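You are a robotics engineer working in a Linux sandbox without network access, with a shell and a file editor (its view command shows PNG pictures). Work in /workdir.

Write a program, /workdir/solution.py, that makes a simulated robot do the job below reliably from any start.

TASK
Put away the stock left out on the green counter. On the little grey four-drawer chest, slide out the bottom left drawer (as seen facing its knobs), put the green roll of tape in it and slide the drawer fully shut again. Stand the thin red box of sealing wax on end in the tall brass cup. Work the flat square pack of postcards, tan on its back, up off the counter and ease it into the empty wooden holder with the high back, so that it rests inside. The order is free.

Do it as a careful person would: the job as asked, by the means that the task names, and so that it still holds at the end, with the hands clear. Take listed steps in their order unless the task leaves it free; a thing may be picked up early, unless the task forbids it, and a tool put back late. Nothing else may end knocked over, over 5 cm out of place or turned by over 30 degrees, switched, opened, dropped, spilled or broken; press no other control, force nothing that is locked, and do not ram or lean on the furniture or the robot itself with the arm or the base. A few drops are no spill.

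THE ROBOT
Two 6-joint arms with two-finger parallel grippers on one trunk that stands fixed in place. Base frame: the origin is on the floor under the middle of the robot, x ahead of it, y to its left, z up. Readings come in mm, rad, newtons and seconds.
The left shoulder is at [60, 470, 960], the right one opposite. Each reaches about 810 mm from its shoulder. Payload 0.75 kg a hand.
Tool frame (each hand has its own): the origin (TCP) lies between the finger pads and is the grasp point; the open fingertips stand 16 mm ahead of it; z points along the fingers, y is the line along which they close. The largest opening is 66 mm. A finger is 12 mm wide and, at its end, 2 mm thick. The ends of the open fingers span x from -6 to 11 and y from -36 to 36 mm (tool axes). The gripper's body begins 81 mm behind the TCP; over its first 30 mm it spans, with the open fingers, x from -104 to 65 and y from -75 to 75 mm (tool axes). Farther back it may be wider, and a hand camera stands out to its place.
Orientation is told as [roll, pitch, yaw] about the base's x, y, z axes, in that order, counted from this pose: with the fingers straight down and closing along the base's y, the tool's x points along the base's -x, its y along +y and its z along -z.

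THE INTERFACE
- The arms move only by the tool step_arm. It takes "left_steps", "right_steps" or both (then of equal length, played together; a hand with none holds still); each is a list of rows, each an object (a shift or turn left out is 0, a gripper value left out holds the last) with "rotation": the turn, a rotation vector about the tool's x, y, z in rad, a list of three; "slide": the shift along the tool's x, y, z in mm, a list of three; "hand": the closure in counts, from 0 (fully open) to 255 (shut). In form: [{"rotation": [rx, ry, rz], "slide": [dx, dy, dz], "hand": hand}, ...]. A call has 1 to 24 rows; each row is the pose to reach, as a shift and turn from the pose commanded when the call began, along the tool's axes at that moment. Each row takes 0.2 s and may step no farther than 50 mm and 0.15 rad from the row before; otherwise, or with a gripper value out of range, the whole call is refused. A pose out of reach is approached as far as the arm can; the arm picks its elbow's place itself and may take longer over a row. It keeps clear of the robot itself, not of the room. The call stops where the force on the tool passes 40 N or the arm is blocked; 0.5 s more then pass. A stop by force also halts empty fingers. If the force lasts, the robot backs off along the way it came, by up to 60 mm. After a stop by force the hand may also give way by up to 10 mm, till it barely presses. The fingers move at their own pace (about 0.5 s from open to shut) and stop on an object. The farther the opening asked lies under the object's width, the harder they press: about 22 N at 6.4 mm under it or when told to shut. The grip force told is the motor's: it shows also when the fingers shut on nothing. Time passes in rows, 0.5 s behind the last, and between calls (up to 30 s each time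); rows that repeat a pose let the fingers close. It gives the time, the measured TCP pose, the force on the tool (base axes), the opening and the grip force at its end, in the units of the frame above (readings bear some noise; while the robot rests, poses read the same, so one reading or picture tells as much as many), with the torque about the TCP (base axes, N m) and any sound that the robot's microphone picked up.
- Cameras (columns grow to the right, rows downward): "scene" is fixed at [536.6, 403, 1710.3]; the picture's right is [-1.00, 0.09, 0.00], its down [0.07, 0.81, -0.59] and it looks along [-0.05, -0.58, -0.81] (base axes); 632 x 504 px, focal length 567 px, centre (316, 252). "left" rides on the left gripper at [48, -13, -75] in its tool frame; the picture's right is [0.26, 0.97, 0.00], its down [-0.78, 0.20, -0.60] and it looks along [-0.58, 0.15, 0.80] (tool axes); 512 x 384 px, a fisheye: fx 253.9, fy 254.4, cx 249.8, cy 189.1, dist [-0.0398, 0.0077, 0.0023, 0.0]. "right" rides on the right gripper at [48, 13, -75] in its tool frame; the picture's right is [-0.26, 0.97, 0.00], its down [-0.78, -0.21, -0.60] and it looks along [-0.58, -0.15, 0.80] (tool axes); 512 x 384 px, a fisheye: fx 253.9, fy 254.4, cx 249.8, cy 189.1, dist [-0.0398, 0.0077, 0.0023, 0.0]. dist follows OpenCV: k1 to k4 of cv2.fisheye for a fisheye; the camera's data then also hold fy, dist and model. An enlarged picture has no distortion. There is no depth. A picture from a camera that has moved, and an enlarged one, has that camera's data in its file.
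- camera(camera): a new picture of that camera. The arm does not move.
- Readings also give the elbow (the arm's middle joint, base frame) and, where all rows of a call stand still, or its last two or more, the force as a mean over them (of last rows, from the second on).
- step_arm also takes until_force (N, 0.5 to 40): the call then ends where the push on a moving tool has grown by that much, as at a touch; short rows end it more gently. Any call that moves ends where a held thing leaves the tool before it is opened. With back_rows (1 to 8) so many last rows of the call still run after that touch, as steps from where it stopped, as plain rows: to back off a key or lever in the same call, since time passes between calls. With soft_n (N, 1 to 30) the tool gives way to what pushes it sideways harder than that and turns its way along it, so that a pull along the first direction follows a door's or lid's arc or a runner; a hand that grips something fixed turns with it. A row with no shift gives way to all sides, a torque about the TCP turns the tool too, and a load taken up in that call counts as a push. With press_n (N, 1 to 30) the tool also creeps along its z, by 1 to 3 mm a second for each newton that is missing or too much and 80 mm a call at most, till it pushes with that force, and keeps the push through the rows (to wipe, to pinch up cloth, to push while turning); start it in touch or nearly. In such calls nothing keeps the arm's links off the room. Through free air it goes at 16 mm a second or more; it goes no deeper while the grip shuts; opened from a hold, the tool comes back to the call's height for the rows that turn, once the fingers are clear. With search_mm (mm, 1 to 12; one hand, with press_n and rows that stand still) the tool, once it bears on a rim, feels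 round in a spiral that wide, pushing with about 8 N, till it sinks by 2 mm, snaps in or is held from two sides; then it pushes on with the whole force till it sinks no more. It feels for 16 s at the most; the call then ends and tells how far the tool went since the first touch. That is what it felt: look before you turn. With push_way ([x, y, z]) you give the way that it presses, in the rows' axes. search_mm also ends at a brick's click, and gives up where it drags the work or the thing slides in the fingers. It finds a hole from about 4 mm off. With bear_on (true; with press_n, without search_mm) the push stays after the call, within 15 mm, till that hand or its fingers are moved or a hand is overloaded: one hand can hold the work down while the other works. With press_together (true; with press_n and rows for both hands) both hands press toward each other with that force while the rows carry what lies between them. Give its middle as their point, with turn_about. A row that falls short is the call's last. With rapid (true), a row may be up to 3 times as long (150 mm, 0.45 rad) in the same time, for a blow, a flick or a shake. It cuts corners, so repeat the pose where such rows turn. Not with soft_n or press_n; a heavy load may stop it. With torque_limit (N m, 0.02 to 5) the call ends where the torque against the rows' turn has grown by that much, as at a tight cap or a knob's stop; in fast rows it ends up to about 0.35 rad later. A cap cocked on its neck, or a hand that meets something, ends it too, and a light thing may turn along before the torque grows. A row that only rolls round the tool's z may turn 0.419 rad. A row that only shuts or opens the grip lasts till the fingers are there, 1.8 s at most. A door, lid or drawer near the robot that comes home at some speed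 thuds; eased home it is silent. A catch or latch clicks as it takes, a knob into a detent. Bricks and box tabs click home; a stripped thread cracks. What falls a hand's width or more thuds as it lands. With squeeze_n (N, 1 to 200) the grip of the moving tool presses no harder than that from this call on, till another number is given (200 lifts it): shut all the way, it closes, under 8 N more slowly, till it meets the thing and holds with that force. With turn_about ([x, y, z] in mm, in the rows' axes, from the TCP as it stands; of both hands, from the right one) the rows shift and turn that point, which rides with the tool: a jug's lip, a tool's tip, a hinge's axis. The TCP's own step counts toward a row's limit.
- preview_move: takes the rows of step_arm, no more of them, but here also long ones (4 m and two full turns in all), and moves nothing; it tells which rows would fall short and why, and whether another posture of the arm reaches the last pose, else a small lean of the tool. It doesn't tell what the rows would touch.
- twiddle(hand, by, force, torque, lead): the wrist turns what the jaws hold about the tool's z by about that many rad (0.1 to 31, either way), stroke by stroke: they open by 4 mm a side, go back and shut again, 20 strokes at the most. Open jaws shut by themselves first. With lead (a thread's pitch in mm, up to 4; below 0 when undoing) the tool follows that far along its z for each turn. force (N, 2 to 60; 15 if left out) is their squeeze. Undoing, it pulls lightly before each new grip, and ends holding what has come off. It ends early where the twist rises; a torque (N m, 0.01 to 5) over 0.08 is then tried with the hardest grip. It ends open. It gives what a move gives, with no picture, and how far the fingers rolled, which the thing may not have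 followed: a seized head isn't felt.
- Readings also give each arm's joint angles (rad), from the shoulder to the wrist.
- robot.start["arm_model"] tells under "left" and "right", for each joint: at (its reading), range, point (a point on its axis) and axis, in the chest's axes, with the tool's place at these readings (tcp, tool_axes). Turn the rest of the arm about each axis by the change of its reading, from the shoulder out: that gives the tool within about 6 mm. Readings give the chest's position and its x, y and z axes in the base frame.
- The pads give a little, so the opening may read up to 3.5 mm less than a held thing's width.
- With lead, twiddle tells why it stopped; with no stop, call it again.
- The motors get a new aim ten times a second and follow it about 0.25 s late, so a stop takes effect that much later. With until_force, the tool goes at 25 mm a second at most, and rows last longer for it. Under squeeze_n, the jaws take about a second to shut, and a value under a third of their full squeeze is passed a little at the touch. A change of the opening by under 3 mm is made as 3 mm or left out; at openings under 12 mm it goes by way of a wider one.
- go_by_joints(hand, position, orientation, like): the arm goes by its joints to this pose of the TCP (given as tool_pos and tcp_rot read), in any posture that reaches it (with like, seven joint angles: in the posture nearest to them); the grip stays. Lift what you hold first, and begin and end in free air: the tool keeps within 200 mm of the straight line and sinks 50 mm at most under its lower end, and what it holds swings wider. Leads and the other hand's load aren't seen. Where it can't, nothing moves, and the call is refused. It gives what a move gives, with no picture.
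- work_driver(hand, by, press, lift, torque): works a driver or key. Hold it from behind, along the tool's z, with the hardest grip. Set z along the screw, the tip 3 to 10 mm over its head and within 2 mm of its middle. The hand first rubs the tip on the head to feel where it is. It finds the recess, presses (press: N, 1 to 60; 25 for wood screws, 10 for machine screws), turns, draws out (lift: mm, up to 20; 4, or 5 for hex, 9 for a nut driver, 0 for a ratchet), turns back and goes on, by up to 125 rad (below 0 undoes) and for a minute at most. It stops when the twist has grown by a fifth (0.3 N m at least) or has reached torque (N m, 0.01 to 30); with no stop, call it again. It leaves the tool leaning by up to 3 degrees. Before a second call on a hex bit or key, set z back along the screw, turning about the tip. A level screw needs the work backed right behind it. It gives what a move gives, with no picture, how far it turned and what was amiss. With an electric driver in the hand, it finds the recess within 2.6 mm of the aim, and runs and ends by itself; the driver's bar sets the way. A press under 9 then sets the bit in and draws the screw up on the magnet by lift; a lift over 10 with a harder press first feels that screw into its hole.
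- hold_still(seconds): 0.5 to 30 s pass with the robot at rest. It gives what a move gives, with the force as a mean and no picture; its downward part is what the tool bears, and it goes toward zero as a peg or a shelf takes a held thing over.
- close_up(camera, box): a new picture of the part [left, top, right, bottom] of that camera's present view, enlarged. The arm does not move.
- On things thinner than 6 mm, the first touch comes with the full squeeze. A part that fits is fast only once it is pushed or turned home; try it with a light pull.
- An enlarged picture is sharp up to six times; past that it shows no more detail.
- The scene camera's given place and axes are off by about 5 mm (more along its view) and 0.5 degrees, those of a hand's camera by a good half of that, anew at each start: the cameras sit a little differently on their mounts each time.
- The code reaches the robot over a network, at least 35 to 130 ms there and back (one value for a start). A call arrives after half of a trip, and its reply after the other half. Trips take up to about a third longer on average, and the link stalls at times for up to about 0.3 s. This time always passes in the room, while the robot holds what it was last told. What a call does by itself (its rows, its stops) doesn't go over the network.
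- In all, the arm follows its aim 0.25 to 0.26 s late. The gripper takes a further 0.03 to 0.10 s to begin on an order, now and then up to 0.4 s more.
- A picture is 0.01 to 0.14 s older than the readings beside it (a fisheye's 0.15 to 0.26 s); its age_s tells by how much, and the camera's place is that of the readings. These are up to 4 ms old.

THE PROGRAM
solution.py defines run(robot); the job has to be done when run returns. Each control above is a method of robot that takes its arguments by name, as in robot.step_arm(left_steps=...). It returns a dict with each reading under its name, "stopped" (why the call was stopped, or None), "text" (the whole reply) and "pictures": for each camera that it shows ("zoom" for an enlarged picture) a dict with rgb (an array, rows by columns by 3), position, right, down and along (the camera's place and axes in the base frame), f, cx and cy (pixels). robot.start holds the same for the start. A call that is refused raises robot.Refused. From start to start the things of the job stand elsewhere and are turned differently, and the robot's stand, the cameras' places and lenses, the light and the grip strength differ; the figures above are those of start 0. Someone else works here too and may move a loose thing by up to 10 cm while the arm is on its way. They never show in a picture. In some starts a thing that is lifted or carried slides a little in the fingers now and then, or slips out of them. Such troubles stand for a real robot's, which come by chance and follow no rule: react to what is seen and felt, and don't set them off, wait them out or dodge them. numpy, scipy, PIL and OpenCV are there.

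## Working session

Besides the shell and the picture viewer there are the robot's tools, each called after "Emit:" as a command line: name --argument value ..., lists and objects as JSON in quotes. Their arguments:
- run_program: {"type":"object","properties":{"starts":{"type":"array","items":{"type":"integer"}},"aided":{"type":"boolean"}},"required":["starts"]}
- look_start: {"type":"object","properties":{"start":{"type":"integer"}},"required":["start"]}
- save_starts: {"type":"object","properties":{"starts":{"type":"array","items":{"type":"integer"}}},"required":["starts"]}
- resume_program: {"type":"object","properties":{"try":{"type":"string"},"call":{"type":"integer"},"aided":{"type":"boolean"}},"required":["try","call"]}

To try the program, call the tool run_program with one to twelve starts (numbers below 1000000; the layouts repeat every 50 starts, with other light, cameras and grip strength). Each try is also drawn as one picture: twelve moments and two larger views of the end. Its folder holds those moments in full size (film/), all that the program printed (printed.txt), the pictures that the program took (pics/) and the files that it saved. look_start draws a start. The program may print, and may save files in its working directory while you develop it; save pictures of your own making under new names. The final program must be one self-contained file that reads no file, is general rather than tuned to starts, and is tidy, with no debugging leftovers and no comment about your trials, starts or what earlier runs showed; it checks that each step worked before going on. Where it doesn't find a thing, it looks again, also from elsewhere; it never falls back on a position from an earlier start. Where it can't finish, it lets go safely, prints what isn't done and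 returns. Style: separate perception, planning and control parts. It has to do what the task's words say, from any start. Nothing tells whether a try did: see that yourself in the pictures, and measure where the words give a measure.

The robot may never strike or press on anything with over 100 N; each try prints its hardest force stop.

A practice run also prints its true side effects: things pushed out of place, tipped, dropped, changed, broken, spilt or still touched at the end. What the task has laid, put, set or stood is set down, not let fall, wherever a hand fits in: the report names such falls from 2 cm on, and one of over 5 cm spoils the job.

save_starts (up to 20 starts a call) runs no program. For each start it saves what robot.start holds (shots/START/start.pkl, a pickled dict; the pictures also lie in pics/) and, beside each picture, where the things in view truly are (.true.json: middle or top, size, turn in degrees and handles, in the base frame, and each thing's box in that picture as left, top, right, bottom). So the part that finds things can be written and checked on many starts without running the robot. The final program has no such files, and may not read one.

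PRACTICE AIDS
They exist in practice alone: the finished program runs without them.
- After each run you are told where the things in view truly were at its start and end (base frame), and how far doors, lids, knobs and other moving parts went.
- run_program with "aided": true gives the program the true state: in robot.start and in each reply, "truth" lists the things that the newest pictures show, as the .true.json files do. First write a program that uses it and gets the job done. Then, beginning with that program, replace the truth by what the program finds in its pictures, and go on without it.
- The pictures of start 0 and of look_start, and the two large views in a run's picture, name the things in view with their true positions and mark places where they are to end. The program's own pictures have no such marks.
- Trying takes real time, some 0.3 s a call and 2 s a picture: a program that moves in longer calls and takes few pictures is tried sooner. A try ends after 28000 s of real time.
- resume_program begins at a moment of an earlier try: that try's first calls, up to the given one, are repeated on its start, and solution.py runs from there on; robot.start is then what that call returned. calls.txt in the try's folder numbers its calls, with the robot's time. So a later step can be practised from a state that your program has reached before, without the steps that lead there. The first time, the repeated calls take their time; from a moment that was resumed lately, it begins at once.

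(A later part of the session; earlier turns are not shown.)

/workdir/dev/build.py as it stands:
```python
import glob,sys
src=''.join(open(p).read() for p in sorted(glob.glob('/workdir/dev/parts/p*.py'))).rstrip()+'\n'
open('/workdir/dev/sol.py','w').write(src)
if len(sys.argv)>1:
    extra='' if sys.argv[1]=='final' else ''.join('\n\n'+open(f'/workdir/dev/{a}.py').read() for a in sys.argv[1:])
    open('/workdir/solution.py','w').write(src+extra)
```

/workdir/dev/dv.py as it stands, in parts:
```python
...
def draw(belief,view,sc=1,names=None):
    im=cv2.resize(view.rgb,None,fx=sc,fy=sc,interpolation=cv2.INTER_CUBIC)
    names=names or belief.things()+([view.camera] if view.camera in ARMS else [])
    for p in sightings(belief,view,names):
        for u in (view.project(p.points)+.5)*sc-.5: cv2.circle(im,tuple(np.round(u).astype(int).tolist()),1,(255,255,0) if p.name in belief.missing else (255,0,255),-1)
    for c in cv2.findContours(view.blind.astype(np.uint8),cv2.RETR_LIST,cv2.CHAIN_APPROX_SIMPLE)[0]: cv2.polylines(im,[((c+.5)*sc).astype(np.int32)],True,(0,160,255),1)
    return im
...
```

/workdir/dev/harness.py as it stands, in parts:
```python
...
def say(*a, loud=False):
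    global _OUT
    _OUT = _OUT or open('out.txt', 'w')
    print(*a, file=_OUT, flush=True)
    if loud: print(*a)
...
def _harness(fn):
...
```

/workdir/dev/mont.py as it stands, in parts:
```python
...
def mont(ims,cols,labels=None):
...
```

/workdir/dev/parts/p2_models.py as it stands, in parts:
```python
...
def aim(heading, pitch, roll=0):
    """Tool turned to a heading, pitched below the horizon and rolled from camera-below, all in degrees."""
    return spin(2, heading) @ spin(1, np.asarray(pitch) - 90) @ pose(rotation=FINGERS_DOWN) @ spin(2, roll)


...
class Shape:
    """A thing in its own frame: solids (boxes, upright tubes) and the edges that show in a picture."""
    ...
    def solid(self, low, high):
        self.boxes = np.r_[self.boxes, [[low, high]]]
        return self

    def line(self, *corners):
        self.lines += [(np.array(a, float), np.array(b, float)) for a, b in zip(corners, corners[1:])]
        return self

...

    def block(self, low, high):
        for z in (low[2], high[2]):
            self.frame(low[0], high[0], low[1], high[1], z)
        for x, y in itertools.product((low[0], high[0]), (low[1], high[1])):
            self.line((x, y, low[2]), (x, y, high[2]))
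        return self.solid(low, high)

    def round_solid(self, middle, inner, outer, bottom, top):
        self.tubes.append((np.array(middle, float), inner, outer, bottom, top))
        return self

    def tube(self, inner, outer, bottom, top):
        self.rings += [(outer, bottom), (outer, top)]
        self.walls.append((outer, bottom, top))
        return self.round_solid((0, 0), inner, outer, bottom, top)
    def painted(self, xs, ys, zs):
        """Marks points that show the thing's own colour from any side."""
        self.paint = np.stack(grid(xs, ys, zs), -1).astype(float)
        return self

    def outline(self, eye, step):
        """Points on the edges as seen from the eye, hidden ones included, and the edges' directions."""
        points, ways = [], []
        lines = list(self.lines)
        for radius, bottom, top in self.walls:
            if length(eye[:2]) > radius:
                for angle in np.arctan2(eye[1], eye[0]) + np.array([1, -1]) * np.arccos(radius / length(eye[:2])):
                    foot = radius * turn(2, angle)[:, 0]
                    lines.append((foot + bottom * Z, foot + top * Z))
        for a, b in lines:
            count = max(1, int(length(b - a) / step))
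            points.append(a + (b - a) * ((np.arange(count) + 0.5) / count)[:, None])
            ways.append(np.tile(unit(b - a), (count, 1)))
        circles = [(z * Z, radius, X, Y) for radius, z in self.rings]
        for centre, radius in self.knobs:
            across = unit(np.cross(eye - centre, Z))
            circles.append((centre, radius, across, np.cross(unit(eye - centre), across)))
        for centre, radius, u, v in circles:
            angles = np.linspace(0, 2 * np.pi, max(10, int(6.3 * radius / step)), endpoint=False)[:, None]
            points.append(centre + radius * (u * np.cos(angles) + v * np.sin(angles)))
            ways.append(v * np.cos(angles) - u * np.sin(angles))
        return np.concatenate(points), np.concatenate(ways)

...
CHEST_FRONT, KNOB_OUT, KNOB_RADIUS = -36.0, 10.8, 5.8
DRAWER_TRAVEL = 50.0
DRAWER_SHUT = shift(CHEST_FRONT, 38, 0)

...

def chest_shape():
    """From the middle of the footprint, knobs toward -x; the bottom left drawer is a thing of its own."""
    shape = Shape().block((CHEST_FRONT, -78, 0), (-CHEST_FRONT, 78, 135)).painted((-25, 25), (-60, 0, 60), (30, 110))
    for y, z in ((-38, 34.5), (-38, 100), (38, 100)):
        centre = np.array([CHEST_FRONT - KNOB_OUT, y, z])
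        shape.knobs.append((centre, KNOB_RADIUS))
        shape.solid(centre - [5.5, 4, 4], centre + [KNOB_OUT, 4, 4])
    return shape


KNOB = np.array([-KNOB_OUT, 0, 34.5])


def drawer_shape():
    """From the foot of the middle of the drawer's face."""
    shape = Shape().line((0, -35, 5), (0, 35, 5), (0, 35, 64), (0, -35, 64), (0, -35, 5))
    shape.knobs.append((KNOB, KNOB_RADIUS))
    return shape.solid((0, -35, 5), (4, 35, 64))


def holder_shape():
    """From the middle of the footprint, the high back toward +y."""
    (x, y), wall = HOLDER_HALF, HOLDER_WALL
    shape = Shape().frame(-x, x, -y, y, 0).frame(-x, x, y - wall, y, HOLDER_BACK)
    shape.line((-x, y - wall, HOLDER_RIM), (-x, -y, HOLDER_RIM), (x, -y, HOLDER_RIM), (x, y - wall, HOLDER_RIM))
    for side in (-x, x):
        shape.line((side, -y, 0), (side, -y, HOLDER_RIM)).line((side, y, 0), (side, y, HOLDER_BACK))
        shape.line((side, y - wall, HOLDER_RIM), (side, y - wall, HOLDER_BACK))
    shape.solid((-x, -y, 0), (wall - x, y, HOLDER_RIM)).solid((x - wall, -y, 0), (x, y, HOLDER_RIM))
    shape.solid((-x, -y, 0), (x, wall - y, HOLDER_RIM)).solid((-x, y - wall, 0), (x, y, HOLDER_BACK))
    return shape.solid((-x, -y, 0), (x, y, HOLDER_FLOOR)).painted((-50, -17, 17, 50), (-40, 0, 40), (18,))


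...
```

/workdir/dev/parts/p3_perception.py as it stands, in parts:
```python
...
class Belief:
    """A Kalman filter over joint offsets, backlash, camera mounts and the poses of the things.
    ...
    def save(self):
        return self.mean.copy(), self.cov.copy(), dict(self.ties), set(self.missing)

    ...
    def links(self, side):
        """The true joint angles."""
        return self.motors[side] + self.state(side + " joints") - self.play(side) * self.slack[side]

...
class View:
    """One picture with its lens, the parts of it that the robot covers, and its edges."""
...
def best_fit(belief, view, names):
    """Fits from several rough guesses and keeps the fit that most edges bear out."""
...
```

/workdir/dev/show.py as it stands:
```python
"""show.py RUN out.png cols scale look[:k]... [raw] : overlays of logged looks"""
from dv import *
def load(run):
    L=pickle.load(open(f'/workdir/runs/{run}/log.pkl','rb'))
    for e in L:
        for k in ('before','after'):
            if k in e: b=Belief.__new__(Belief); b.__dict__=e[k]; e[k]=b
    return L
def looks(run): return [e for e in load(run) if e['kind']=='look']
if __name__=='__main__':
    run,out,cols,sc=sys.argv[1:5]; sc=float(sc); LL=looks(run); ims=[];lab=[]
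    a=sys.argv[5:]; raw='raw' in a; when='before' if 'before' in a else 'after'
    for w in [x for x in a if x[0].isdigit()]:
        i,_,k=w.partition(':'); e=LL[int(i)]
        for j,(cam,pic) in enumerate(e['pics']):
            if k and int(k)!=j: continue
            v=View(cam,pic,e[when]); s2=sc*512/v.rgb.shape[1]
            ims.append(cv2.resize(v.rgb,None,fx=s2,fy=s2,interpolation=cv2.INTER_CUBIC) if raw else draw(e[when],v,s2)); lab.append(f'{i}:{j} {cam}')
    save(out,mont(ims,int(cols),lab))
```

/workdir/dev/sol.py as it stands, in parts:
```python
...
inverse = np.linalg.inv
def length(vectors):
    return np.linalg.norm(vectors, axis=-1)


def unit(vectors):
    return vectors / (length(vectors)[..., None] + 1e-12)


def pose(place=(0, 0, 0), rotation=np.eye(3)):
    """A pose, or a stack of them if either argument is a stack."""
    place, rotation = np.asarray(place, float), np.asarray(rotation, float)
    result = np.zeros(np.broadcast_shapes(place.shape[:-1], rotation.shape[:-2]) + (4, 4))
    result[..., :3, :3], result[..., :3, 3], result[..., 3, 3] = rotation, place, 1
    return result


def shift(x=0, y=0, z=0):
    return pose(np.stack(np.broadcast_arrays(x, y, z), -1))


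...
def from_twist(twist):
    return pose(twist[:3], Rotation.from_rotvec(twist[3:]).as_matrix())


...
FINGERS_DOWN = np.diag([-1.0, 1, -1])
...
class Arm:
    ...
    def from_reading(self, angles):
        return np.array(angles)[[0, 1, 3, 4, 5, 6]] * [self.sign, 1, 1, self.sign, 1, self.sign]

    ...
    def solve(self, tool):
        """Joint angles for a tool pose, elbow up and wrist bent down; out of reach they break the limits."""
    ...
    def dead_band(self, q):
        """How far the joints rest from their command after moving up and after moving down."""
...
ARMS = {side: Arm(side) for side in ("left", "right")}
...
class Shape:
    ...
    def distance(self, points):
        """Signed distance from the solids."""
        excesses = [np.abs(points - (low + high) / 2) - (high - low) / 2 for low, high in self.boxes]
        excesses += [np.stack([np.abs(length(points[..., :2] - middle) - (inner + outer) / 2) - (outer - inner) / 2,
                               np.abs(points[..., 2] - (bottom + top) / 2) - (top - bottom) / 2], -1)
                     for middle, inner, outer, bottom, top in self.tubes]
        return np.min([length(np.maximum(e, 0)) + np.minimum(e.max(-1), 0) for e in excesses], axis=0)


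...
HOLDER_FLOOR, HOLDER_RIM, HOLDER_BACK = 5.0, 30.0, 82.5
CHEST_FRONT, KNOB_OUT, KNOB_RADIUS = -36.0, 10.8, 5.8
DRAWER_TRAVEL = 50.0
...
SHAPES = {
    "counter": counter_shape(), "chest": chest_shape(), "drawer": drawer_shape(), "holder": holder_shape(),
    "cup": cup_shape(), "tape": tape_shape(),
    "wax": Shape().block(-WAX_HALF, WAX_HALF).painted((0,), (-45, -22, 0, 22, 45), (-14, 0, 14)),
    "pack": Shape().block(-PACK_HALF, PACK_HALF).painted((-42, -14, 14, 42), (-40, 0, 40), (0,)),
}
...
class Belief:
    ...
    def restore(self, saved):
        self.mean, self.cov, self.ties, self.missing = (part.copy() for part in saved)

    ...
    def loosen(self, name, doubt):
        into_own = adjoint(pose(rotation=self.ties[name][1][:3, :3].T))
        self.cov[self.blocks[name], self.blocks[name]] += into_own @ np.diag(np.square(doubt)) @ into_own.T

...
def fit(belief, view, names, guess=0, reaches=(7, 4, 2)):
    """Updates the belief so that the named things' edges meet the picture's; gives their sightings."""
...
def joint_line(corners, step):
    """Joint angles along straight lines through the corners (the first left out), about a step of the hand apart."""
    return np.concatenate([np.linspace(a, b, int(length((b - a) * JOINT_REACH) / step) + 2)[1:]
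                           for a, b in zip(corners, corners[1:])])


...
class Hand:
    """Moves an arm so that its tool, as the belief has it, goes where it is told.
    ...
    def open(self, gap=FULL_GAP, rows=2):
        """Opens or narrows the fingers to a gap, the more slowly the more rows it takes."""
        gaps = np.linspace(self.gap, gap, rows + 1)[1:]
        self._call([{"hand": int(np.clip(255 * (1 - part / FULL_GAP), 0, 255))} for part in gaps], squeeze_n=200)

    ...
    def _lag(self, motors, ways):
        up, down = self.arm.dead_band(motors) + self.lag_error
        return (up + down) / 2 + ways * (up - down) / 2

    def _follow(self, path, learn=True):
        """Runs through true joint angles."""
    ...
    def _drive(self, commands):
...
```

View /tmp/a.png

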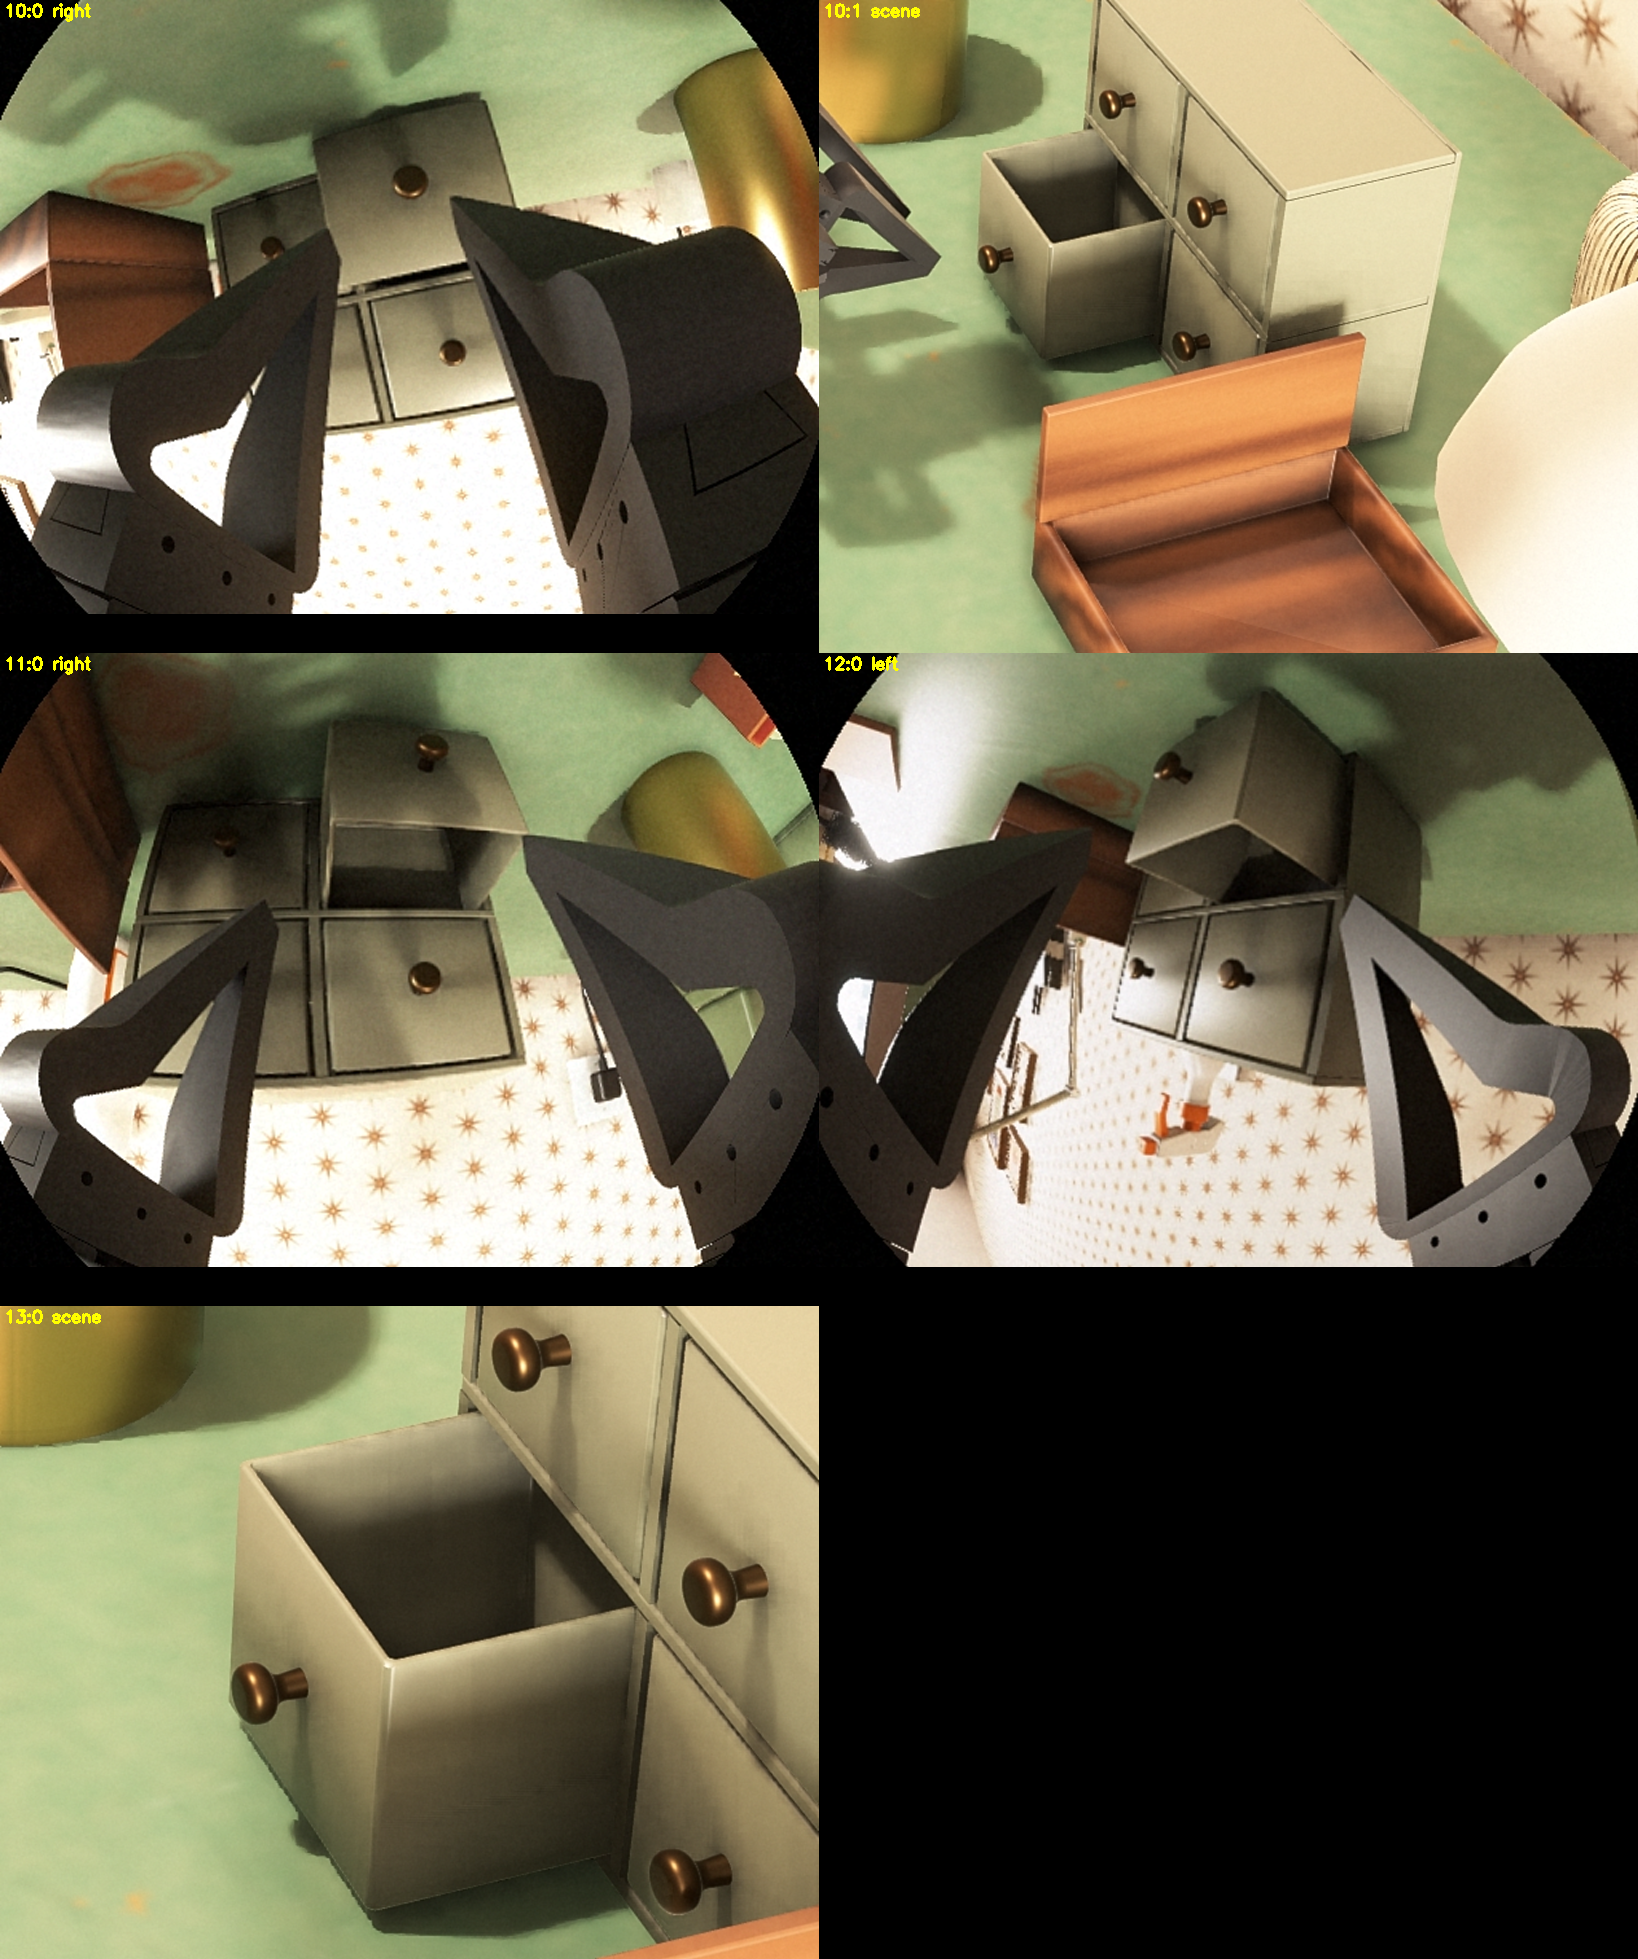

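```bash
cd /workdir/dev; python3 - <<'E'
p='parts/p2_models.py'; s=open(p).read()
a=s.index('def chest_shape():'); b=s.index('def holder_shape():')
s=s[:a]+'''def chest_shape():
    """From the middle of the footprint, knobs toward -x; the bottom left drawer is a thing of its own."""
    front, back = CHEST_FRONT, -CHEST_FRONT
    shape = Shape().edges((front, -78, 0), (back, 78, 135)).painted((-25, 25), (-60, 0, 60), (30, 110))
    shape.solid((front, -78, 0), (back, 2, 135)).solid((front, -78, 65.5), (back, 78, 135))
    shape.solid((front, 74, 0), (back, 78, 135)).solid((back - 4, -78, 0), (back, 78, 135))
    for y, z in ((-38, 0), (-38, 65.5), (38, 65.5)):
        shape.knob(KNOB + [front, y, z])
    return shape


def drawer_shape():
    """From the foot of the middle of the drawer's face."""
    (x, y), wall, low, high = DRAWER_SIZE, DRAWER_WALL, DRAWER_FLOOR - 3, DRAWER_RIM
    shape = Shape().edges((0, -y / 2, low), (x, y / 2, high)).knob(KNOB)
    shape.solid((0, -y / 2, low), (wall, y / 2, high)).solid((x - wall, -y / 2, low), (x, y / 2, high))
    shape.solid((0, -y / 2, low), (x, wall - y / 2, high)).solid((0, y / 2 - wall, low), (x, y / 2, high))
    return shape.solid((0, -y / 2, low), (x, y / 2, DRAWER_FLOOR))


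'''+s[b:]
s=s.replace('''    def block(self, low, high):
        for z in''','''    def edges(self, low, high):
        for z in''').replace('''            self.line((x, y, low[2]), (x, y, high[2]))
        return self.solid(low, high)
''','''            self.line((x, y, low[2]), (x, y, high[2]))
        return self

    def block(self, low, high):
        return self.edges(low, high).solid(low, high)

    def knob(self, centre):
        self.knobs.append(centre)
        return self.solid(centre - [4, 5, 5], centre + [KNOB_OUT, 5, 5])
''').replace('''        for centre, radius in self.knobs:
            across = unit(np.cross(eye - centre, Z))
            circles.append((centre, radius, across,''','''        for centre in self.knobs:
            across = unit(np.cross(eye - centre, Z))
            circles.append((centre, KNOB_RADIUS, across,''')
s=s.replace('''DRAWER_TRAVEL = 50.0
''','''KNOB = np.array([-KNOB_OUT, 0, 34.5])
DRAWER_SIZE, DRAWER_WALL, DRAWER_FLOOR, DRAWER_RIM, DRAWER_TRAVEL = (66.0, 70.0), 2.0, 8.0, 64.0, 50.0
''')
open(p,'w').write(s)
E
python3 build.py; cat > /tmp/a.py <<'E'
from show import *
LL=looks('008_start8'); ims=[]
for i,j in ((10,0),(11,0),(12,0),(13,0)):
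    e=LL[i]; b=e['after']; v=View(*e['pics'][j],b); parts=best_fit(b,v,['chest','drawer']); print({k:round(p.support,2) for k,p in parts.items()}, (inverse(b['chest'])@b['drawer'])[:3,3])
    im=draw(b,v,1.6*512/v.rgb.shape[1]); ims.append(im)
save('/tmp/a.png',mont(ims,2))
L=load('008_start8')
for e in L:
    if e['kind']=='call' and e['n'] in (5,7): print(e['r']['text'][:1200])
E
./py /tmp/a.py
```

```text
{'chest': 0.76, 'drawer': 0.49} [-85.5   38.19   0.2 ]
{'chest': 0.59, 'drawer': 0.64} [-85.3   38.2    0.01]
{'chest': 0.64, 'drawer': 0.59} [-85.75  38.01   0.32]
{'chest': 0.55, 'drawer': 0.23} [-85.61  38.08   0.13]
2.80 times; it has an f, cx and cy of its own
clock: 17.6
left_tool_pos: [272.8, 98.7, 1126.8]
left_tcp_rot: [0.01, 0.007, -0.002]
left_ft_force: [1.9, -4.3, 2.1]
left_wrist_torque: [0.1, -0.03, 0.02]
left_opening: 66.0
left_grip_force: 0.1
left_joint angles: [1.049, 0.305, 0.0, 0.93, 0.002, 1.918, 1.049]
left_elbow: [133.0, 342.0, 1228.0]
right_tool_pos: [577.9, -17.9, 914.4]
right_tcp_rot: [-0.138, -1.005, 0.176]
right_ft_force: [-1.8, -2.6, -8.1]
right_wrist_torque: [0.12, -0.14, 0.32]
right_opening: 26.0
right_grip_force: 0.0
right_joint angles: [0.911, 0.939, 0.0, 0.864, -1.031, 0.883, 1.316]
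right_elbow: [230.1, -251.0, 1089.1]
right joints allow a turn about the tool's z of: [1.745, -4.363]
chest position: [-0.0, -0.1, 959.9]
chest axes: [[1.0, 0.0, 0.0], [0.0, 1.0, 0.0], [0.0, 0.0, 1.0]]
```

View /tmp/a.png

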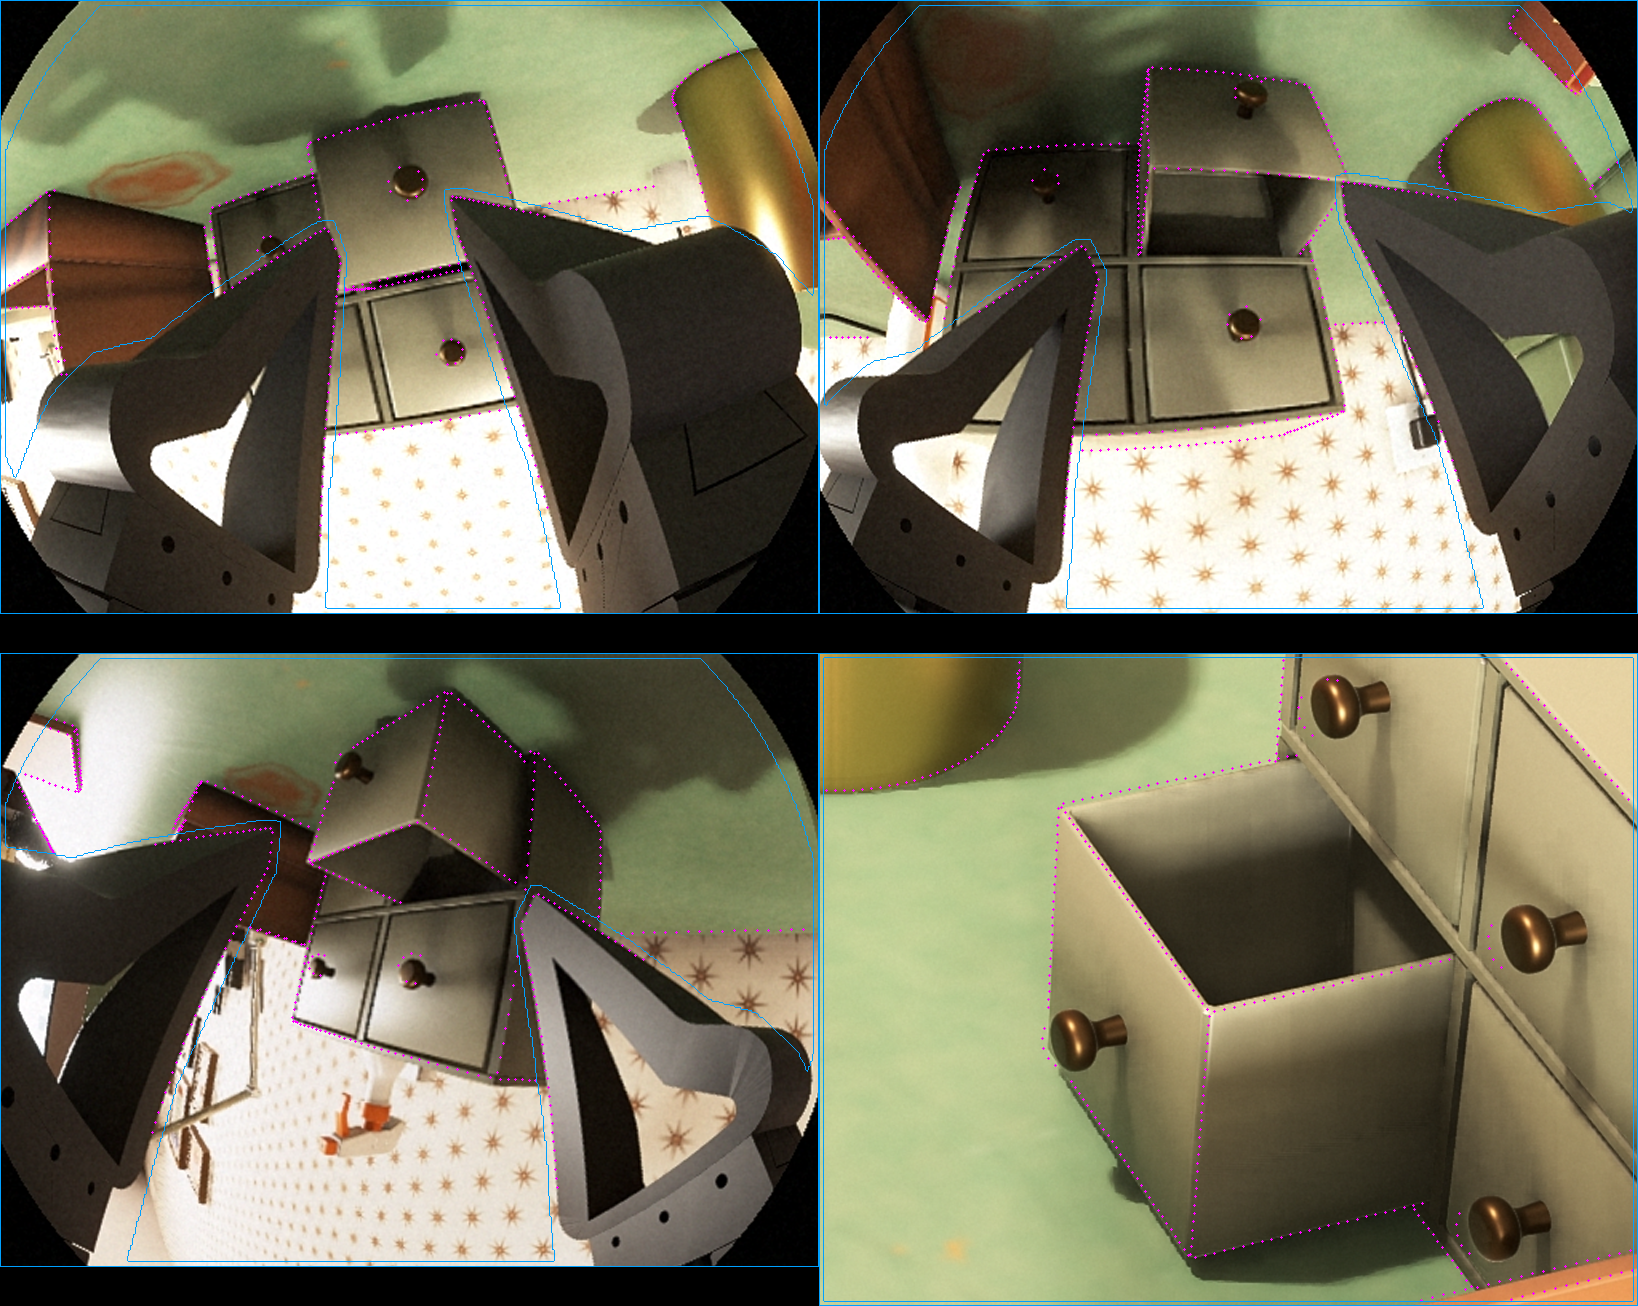

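```bash
cd /workdir/dev; python3 - <<'E'
p='parts/p2_models.py'; s=open(p).read()
s=s.replace("return self.solid(centre - [4, 5, 5], centre + [KNOB_OUT, 5, 5])","return self.solid(centre - [2.5, 3, 3], centre + [KNOB_OUT, 3, 3])")
s=s.replace('''            across = unit(np.cross(eye - centre, Z))
            circles.append((centre, KNOB_RADIUS, across, np.cross(unit(eye - centre), across)))''','''            sight = unit((eye - centre) / KNOB_SQUASH)
            across = unit(np.cross(sight, Z))
            circles.append((centre, KNOB_RADIUS, across * KNOB_SQUASH, np.cross(sight, across) * KNOB_SQUASH))''')
s=s.replace('''        return np.min([length(np.maximum(e, 0)) + np.minimum(e.max(-1), 0) for e in excesses], axis=0)''','''        excesses += [length(points - centre)[..., None] - KNOB_RADIUS for centre in self.knobs]
        return np.min([length(np.maximum(e, 0)) + np.minimum(e.max(-1), 0) for e in excesses], axis=0)''')
s=s.replace("CHEST_FRONT, KNOB_OUT, KNOB_RADIUS = -36.0, 10.8, 5.8","CHEST_FRONT = -36.0\nKNOB_OUT, KNOB_RADIUS, KNOB_SQUASH = 10.0, 5.8, np.array([0.7, 1, 1])")
open(p,'w').write(s)
E
python3 build.py; cat > /tmp/a.py <<'E'
from show import *
import sol,copy
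LL=looks('008_start8'); V=[(LL[i]['after'],View(*LL[i]['pics'][j],LL[i]['after'])) for i,j in ((10,0),(10,1),(11,0),(12,0),(13,0),(3,1))]
def score():
    sol.KNOB=np.array([-sol.KNOB_OUT,0,kz]); sol.SHAPES['chest']=sol.chest_shape(); sol.SHAPES['drawer']=sol.drawer_shape(); t=0
    for b,v in V:
        s=b.save(); b.loosen('drawer',[2,.5,.5,.003,.003,.003]); b.loosen('chest',[1,1,.5,.003,.003,.003]); p=fit(b,v,['chest','drawer'],reaches=(5,2,2)); t+=sum(x.support for x in p.values()); b.restore(s)
    return round(t,2)
kz=34.5
def scan(name,vals):
    r=[]
    for x in vals: setattr(sol,name,x); r.append(score())
    setattr(sol,name,vals[int(np.argmax(r))]); print(name,list(zip(vals,r)))
scan('DRAWER_SIZE',[(66,y) for y in (66,67,68,69,70,71)])
scan('DRAWER_RIM',[62.5,63,63.5,64,64.5,65])
scan('DRAWER_FLOOR',[6.5,7,7.5,8,8.5,9,10])
scan('KNOB_OUT',[8,8.5,9,9.5,10,10.5])
scan('KNOB_RADIUS',[5.2,5.5,5.8,6.1])
scan('CHEST_FRONT',[-36.5,-36,-35.5,-35])
L=load('008_start8'); arm=ARMS['right']
# command vs rest
C=None
for e in L:
    if e['kind']!='call': continue
    kw=e['kw']
    if e['call']=='go_by_joints' and kw['hand']=='right': C=pose(kw['position'],Rotation.from_euler('xyz',kw['orientation']).as_matrix()@FINGERS_DOWN); rows=0
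    elif 'right_steps' in kw:
        r=kw['right_steps'][-1]; rows=len(kw['right_steps']); C=C@from_twist(np.r_[r.get('slide',[0,0,0]),r.get('rotation',[0,0,0])])
    else: continue
    q=arm.from_reading(e['r']['right_joint angles']); qc=arm.solve(C)
    if e['n']>1: print(e['n'],rows,'dc',((qc-qc0)*1000).round(),'dq',((q-q0)*1000).round(),'e',((q-qc)*1000).round(), e['r']['clock'])
    q0,qc0=q,qc
print(arm.dead_band(q)*1000)
E
./py /tmp/a.py
```

```text
DRAWER_SIZE [((66, 66), 7.71), ((66, 67), 7.98), ((66, 68), 8.01), ((66, 69), 8.02), ((66, 70), 7.68), ((66, 71), 7.33)]
DRAWER_RIM [(62.5, 7.67), (63, 7.85), (63.5, 7.77), (64, 8.02), (64.5, 7.89), (65, 7.98)]
DRAWER_FLOOR [(6.5, 7.95), (7, 7.96), (7.5, 7.86), (8, 8.02), (8.5, 7.76), (9, 7.48), (10, 7.17)]
KNOB_OUT [(8, 7.55), (8.5, 7.72), (9, 7.8), (9.5, 7.84), (10, 8.02), (10.5, 7.88)]
KNOB_RADIUS [(5.2, 7.58), (5.5, 7.63), (5.8, 8.02), (6.1, 7.89)]
CHEST_FRONT [(-36.5, 7.88), (-36, 8.02), (-35.5, 7.76), (-35, 7.41)]
2 2 dc [0. 0. 0. 0. 0. 0.] dq [ 0.  0.  0. -2.  0.  0.] e [ 0. 21.  5. -3.  5.  0.] 10.8
3 13 dc [ -113.   652.  -109. -1055.  -998.   358.] dq [ -110.   637.  -101. -1032.  -993.   345.] e [  3.   6.  13.  20.  10. -13.] 14.0
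6 6 dc [ -23.   99. -114.   15.  -13.  -87.] dq [ -23.  103. -114.   -1.  -18.  -66.] e [ 4. 10. 13.  4.  6.  8.] 16.9
7 1 dc [  4. -50.   8.  -1.  26.  10.] dq [ 0.  2. -3.  7. 21. -7.] e [ 0. 62.  2. 12.  1. -9.] 17.6
8 1 dc [  0.  -7.  15.   7. -23.  -7.] dq [  0.  -7.   0.   3. -14.  -4.] e [  0.  62. -12.   8.  10.  -6.] 18.4
9 1 dc [ 0. -2.  8.  3. -3. 28.] dq [ 0. -5. 14.  2. -5. 32.] e [ 0. 59. -6.  7.  7. -2.] 19.1
11 6 dc [ -28.  122. -128.   41.   23.  -81.] dq [ -24.   70. -101.   38.   10.  -75.] e [ 4.  6. 21.  4. -6.  3.] 23.3
12 1 dc [  4.   3.  -6. -30.   5.   3.] dq [  1.   3. -13. -12.   7.  -5.] e [ 1.  6. 14. 22. -4. -5.] 24.1
13 1 dc [  1. -27.  32.  -7.  -6.  22.] dq [  2.   0.   9. -21.   2.  21.] e [ 2. 33. -9.  8.  4. -6.] 24.8
14 1 dc [ 2.  0.  1. 31.  2. -5.] dq [ 0.  0. 25. 23. -7.  3.] e [ 0. 33. 15. -0. -5.  2.] 25.6
16 4 dc [ -0.  29. -42.  12.  -7. -25.] dq [ -2.   5. -42.  14.   0. -30.] e [-2.  9. 15.  2.  2. -3.] 27.2
17 1 dc [ -2. -56.   7.  -4.  -0.  21.] dq [  2. -12.   0.  -4.   0.  27.] e [ 2. 53.  8.  2.  2.  3.] 28.0
18 1 dc [  2.  54.  -0.  -4.   0. -15.] dq [ -2.  12.  -2.   0.   0. -18.] e [-2. 10.  6.  6.  2. -0.] 28.9
19 1 dc [ -2. -49.  11.  -0.  -0.  -1.] dq [  2.   0.  -4.   7.   5. -10.] e [  2.  59.  -9.  13.   7. -10.] 29.6
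21 3 dc [0. 0. 0. 0. 0. 0.] dq [-2.  0.  0.  2.  2. -2.] e [  0.  59.  -9.  15.   9. -12.] 31.9
23 9 dc [ 39. -87. 169. -64. -25. 116.] dq [ 35. -85. 170. -70. -24. 122.] e [-4. 61. -8.  9.  9. -6.] 34.4
26 9 dc [ 35. -67. 137. -54.  -6.  99.] dq [ 35. -75. 148. -63. -19. 108.] e [-4. 53.  3.  0. -4.  3.] 37.2
29 2 dc [0. 0. 0. 0. 0. 0.] dq [ 0. -2.  0.  0.  0.  0.] e [-4. 51.  3.  0. -4.  3.] 38.9
30 9 dc [  62. -127.  144.  -16.   61.   55.] dq [  65. -126.  138.  -15.   61.   54.] e [-1. 53. -3.  2. -4.  1.] 41.3
31 1 dc [-10.  48. -24.  15.  -6.   1.] dq [ -5.   2. -10.  20.   0.  -7.] e [ 3.  7. 11.  6.  2. -7.] 42.0
32 1 dc [ 2.  1. 21. -7.  0. -7.] dq [  0.   4.   0.   0.   0. -10.] e [  1.  10.  -9.  14.   2. -10.] 42.8
33 1 dc [  0. -47.   4.  -8.  -0.   6.] dq [  0.   0.  10. -19.   0.  19.] e [ 1. 57. -3.  3.  2.  4.] 43.5
36 2 dc [0. 0. 0. 0. 0. 0.] dq [ 0. -6.  2.  2.  0. -2.] e [ 1. 51. -1.  5.  2.  2.] 45.3
37 9 dc [ -236.    94.  -448.   880.   199. -1183.] dq [ -233.    49.  -428.   867.   192. -1181.] e [ 4.  6. 19. -8. -6.  4.] 47.6
40 18 dc [  69. -982.  895.   64.  450.  449.] dq [  67. -961.  880.   70.  446.  447.] e [ 2. 27.  4. -2. -9.  2.] 52.9
[[-3.2  -1.16 -2.5  -4.   -3.5  -4.  ]
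 [ 3.2  31.91 16.5   4.    5.5   4.  ]]
```

```bash
cd /workdir/dev; sed -i 's/(66.0, 70.0), 2.0, 8.0, 64.0, 50.0/(66.0, 68.6), 2.0, 8.0, 64.0, 50.0/' parts/p2_models.py; cat > exp2.py <<'E'
def _exp(robot):
    belief = Belief(robot.start)
    hand = Hand(robot, belief, 'right'); arm = hand.arm
    q = arm.solve(shift(500, -50, 1020) @ aim(5, 45))
    hand._follow(joint_line([belief.links('right'), q], 40))
    def rd(): r = hand.reply; return arm.solve(pose(r['right_tool_pos'], Rotation.from_euler('xyz', r['right_tcp_rot']).as_matrix() @ FINGERS_DOWN))
    c = rd() - hand._lag(q, 0); hand._drive([c, c]); q0 = rd(); c0 = c.copy()
    def go(dc, rows=1, tag=''):
        nonlocal c
        cs = [c + dc * k / rows for k in range(1, rows + 1)]; c = cs[-1]; hand._drive(cs)
        say(tag, 'c', (c - c0) * 1000, 'q', (rd() - q0) * 1000, 'e', (rd() - c) * 1000, 'jr', (belief.motors['right'] - rd()) * 1000)
    I = np.eye(6) / 1000
    for j, st in ((2, 4), (1, 6), (3, 4)):
        say('joint', j)
        for k in range(7): go(I[j] * st)
        for k in range(13): go(-I[j] * st)
        for k in range(6): go(I[j] * st)
    say('steps')
    for j in (2, 1):
        for rows in (1, 6):
            for a in (40, -80, 80, -40): go(I[j] * a, rows, f'{j} {rows}')
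run = _harness(_exp)
E
python3 build.py harness exp2
```

```text
(no output)
```

Emit:
run_program --starts '[8]' --aided true

```text
start 8: the program ran to its end; ended at 85 s after 97 calls; force stops 0; side effects: none; picture: runs/009_start8/film.png
truly, at the start (base frame, mm): third small drawer middle [647.0, -32.0, 888.0], slid to 0.0 (shut 0.0, open 50.0); washi tape roll middle [473.0, 156.0, 867.0], turned -156.0 degrees; third small drawer tray top [647.0, -32.0, 868.0], turned -90.0 degrees; sealing wax box middle [445.0, 97.0, 883.0], turned -88.0 degrees; postcard pack middle [362.0, -209.0, 863.0], turned -90.0 degrees; postcard box top [575.0, -220.0, 865.0], turned -1.0 degrees; brass cup middle [575.0, 146.0, 910.0], turned -40.0 degrees; cash key middle [551.0, 347.0, 965.0], slid to -0.0 (shut 0.0, open 3.0); postcard box middle [575.0, -220.0, 901.0], turned -1.0 degrees; second small drawer middle [647.0, -108.0, 953.0], slid to 0.0 (shut 0.0, open 50.0); three key middle [551.0, 392.0, 965.0], slid to -0.0 (shut 0.0, open 3.0); add key middle [593.0, 347.0, 965.0], slid to -0.0 (shut 0.0, open 3.0); first small drawer middle [647.0, -32.0, 953.0], slid to 0.0 (shut 0.0, open 50.0); small drawer chest middle [650.0, -70.0, 927.0], turned -90.0 degrees
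truly, at the end (base frame, mm): third small drawer middle [647.0, -32.0, 888.0], slid to 0.0 (shut 0.0, open 50.0); washi tape roll middle [473.0, 156.0, 867.0], turned -156.0 degrees; third small drawer tray top [647.0, -32.0, 868.0], turned -90.0 degrees; sealing wax box middle [445.0, 97.0, 883.0], turned -88.0 degrees; brass cup top [575.0, 146.0, 864.0], turned -40.0 degrees; postcard pack middle [362.0, -209.0, 863.0], turned -90.0 degrees; postcard box top [575.0, -220.0, 865.0], turned -1.0 degrees; first small drawer middle [647.0, -32.0, 953.0], slid to 0.0 (shut 0.0, open 50.0); second small drawer middle [647.0, -108.0, 953.0], slid to 0.0 (shut 0.0, open 50.0); small drawer chest middle [650.0, -70.0, 927.0], turned -90.0 degrees; fourth small drawer middle [647.0, -108.0, 888.0], slid to 0.0 (shut 0.0, open 50.0); postcard box middle [575.0, -220.0, 901.0], turned -1.0 degrees; brass cup middle [575.0, 146.0, 910.0], turned -40.0 degrees; spray bottle trigger middle [743.0, -250.0, 1085.0], turned to -0.0 degrees (shut 0.0, open 20.0); ball of twine middle [810.0, -140.0, 895.0], turned -90.0 degrees; spray bottle middle [780.0, -250.0, 995.0], turned 0.0 degrees
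truly, parts that move: third small drawer slides from 0 (shut) to 50 (open) mm: 0 at the start, 0 to 0 on the way, 0 at the end; cash key slides from 0 (shut) to 3 (open) mm: -0 at the start, -0 to -0 on the way, -0 at the end; second small drawer slides from 0 (shut) to 50 (open) mm: 0 at the start, 0 to 0 on the way, 0 at the end; three key slides from 0 (shut) to 3 (open) mm: -0 at the start, -0 to -0 on the way, -0 at the end; add key slides from 0 (shut) to 3 (open) mm: -0 at the start, -0 to -0 on the way, -0 at the end; first small drawer slides from 0 (shut) to 50 (open) mm: 0 at the start, 0 to 0 on the way, 0 at the end; fourth small drawer slides from 0 (shut) to 50 (open) mm: 0 at the start, 0 to 0 on the way, 0 at the end; spray bottle trigger turns from 0 (shut) to 20 (open) degrees: -0 at the start, -0 to -0 on the way, -0 at the end
```

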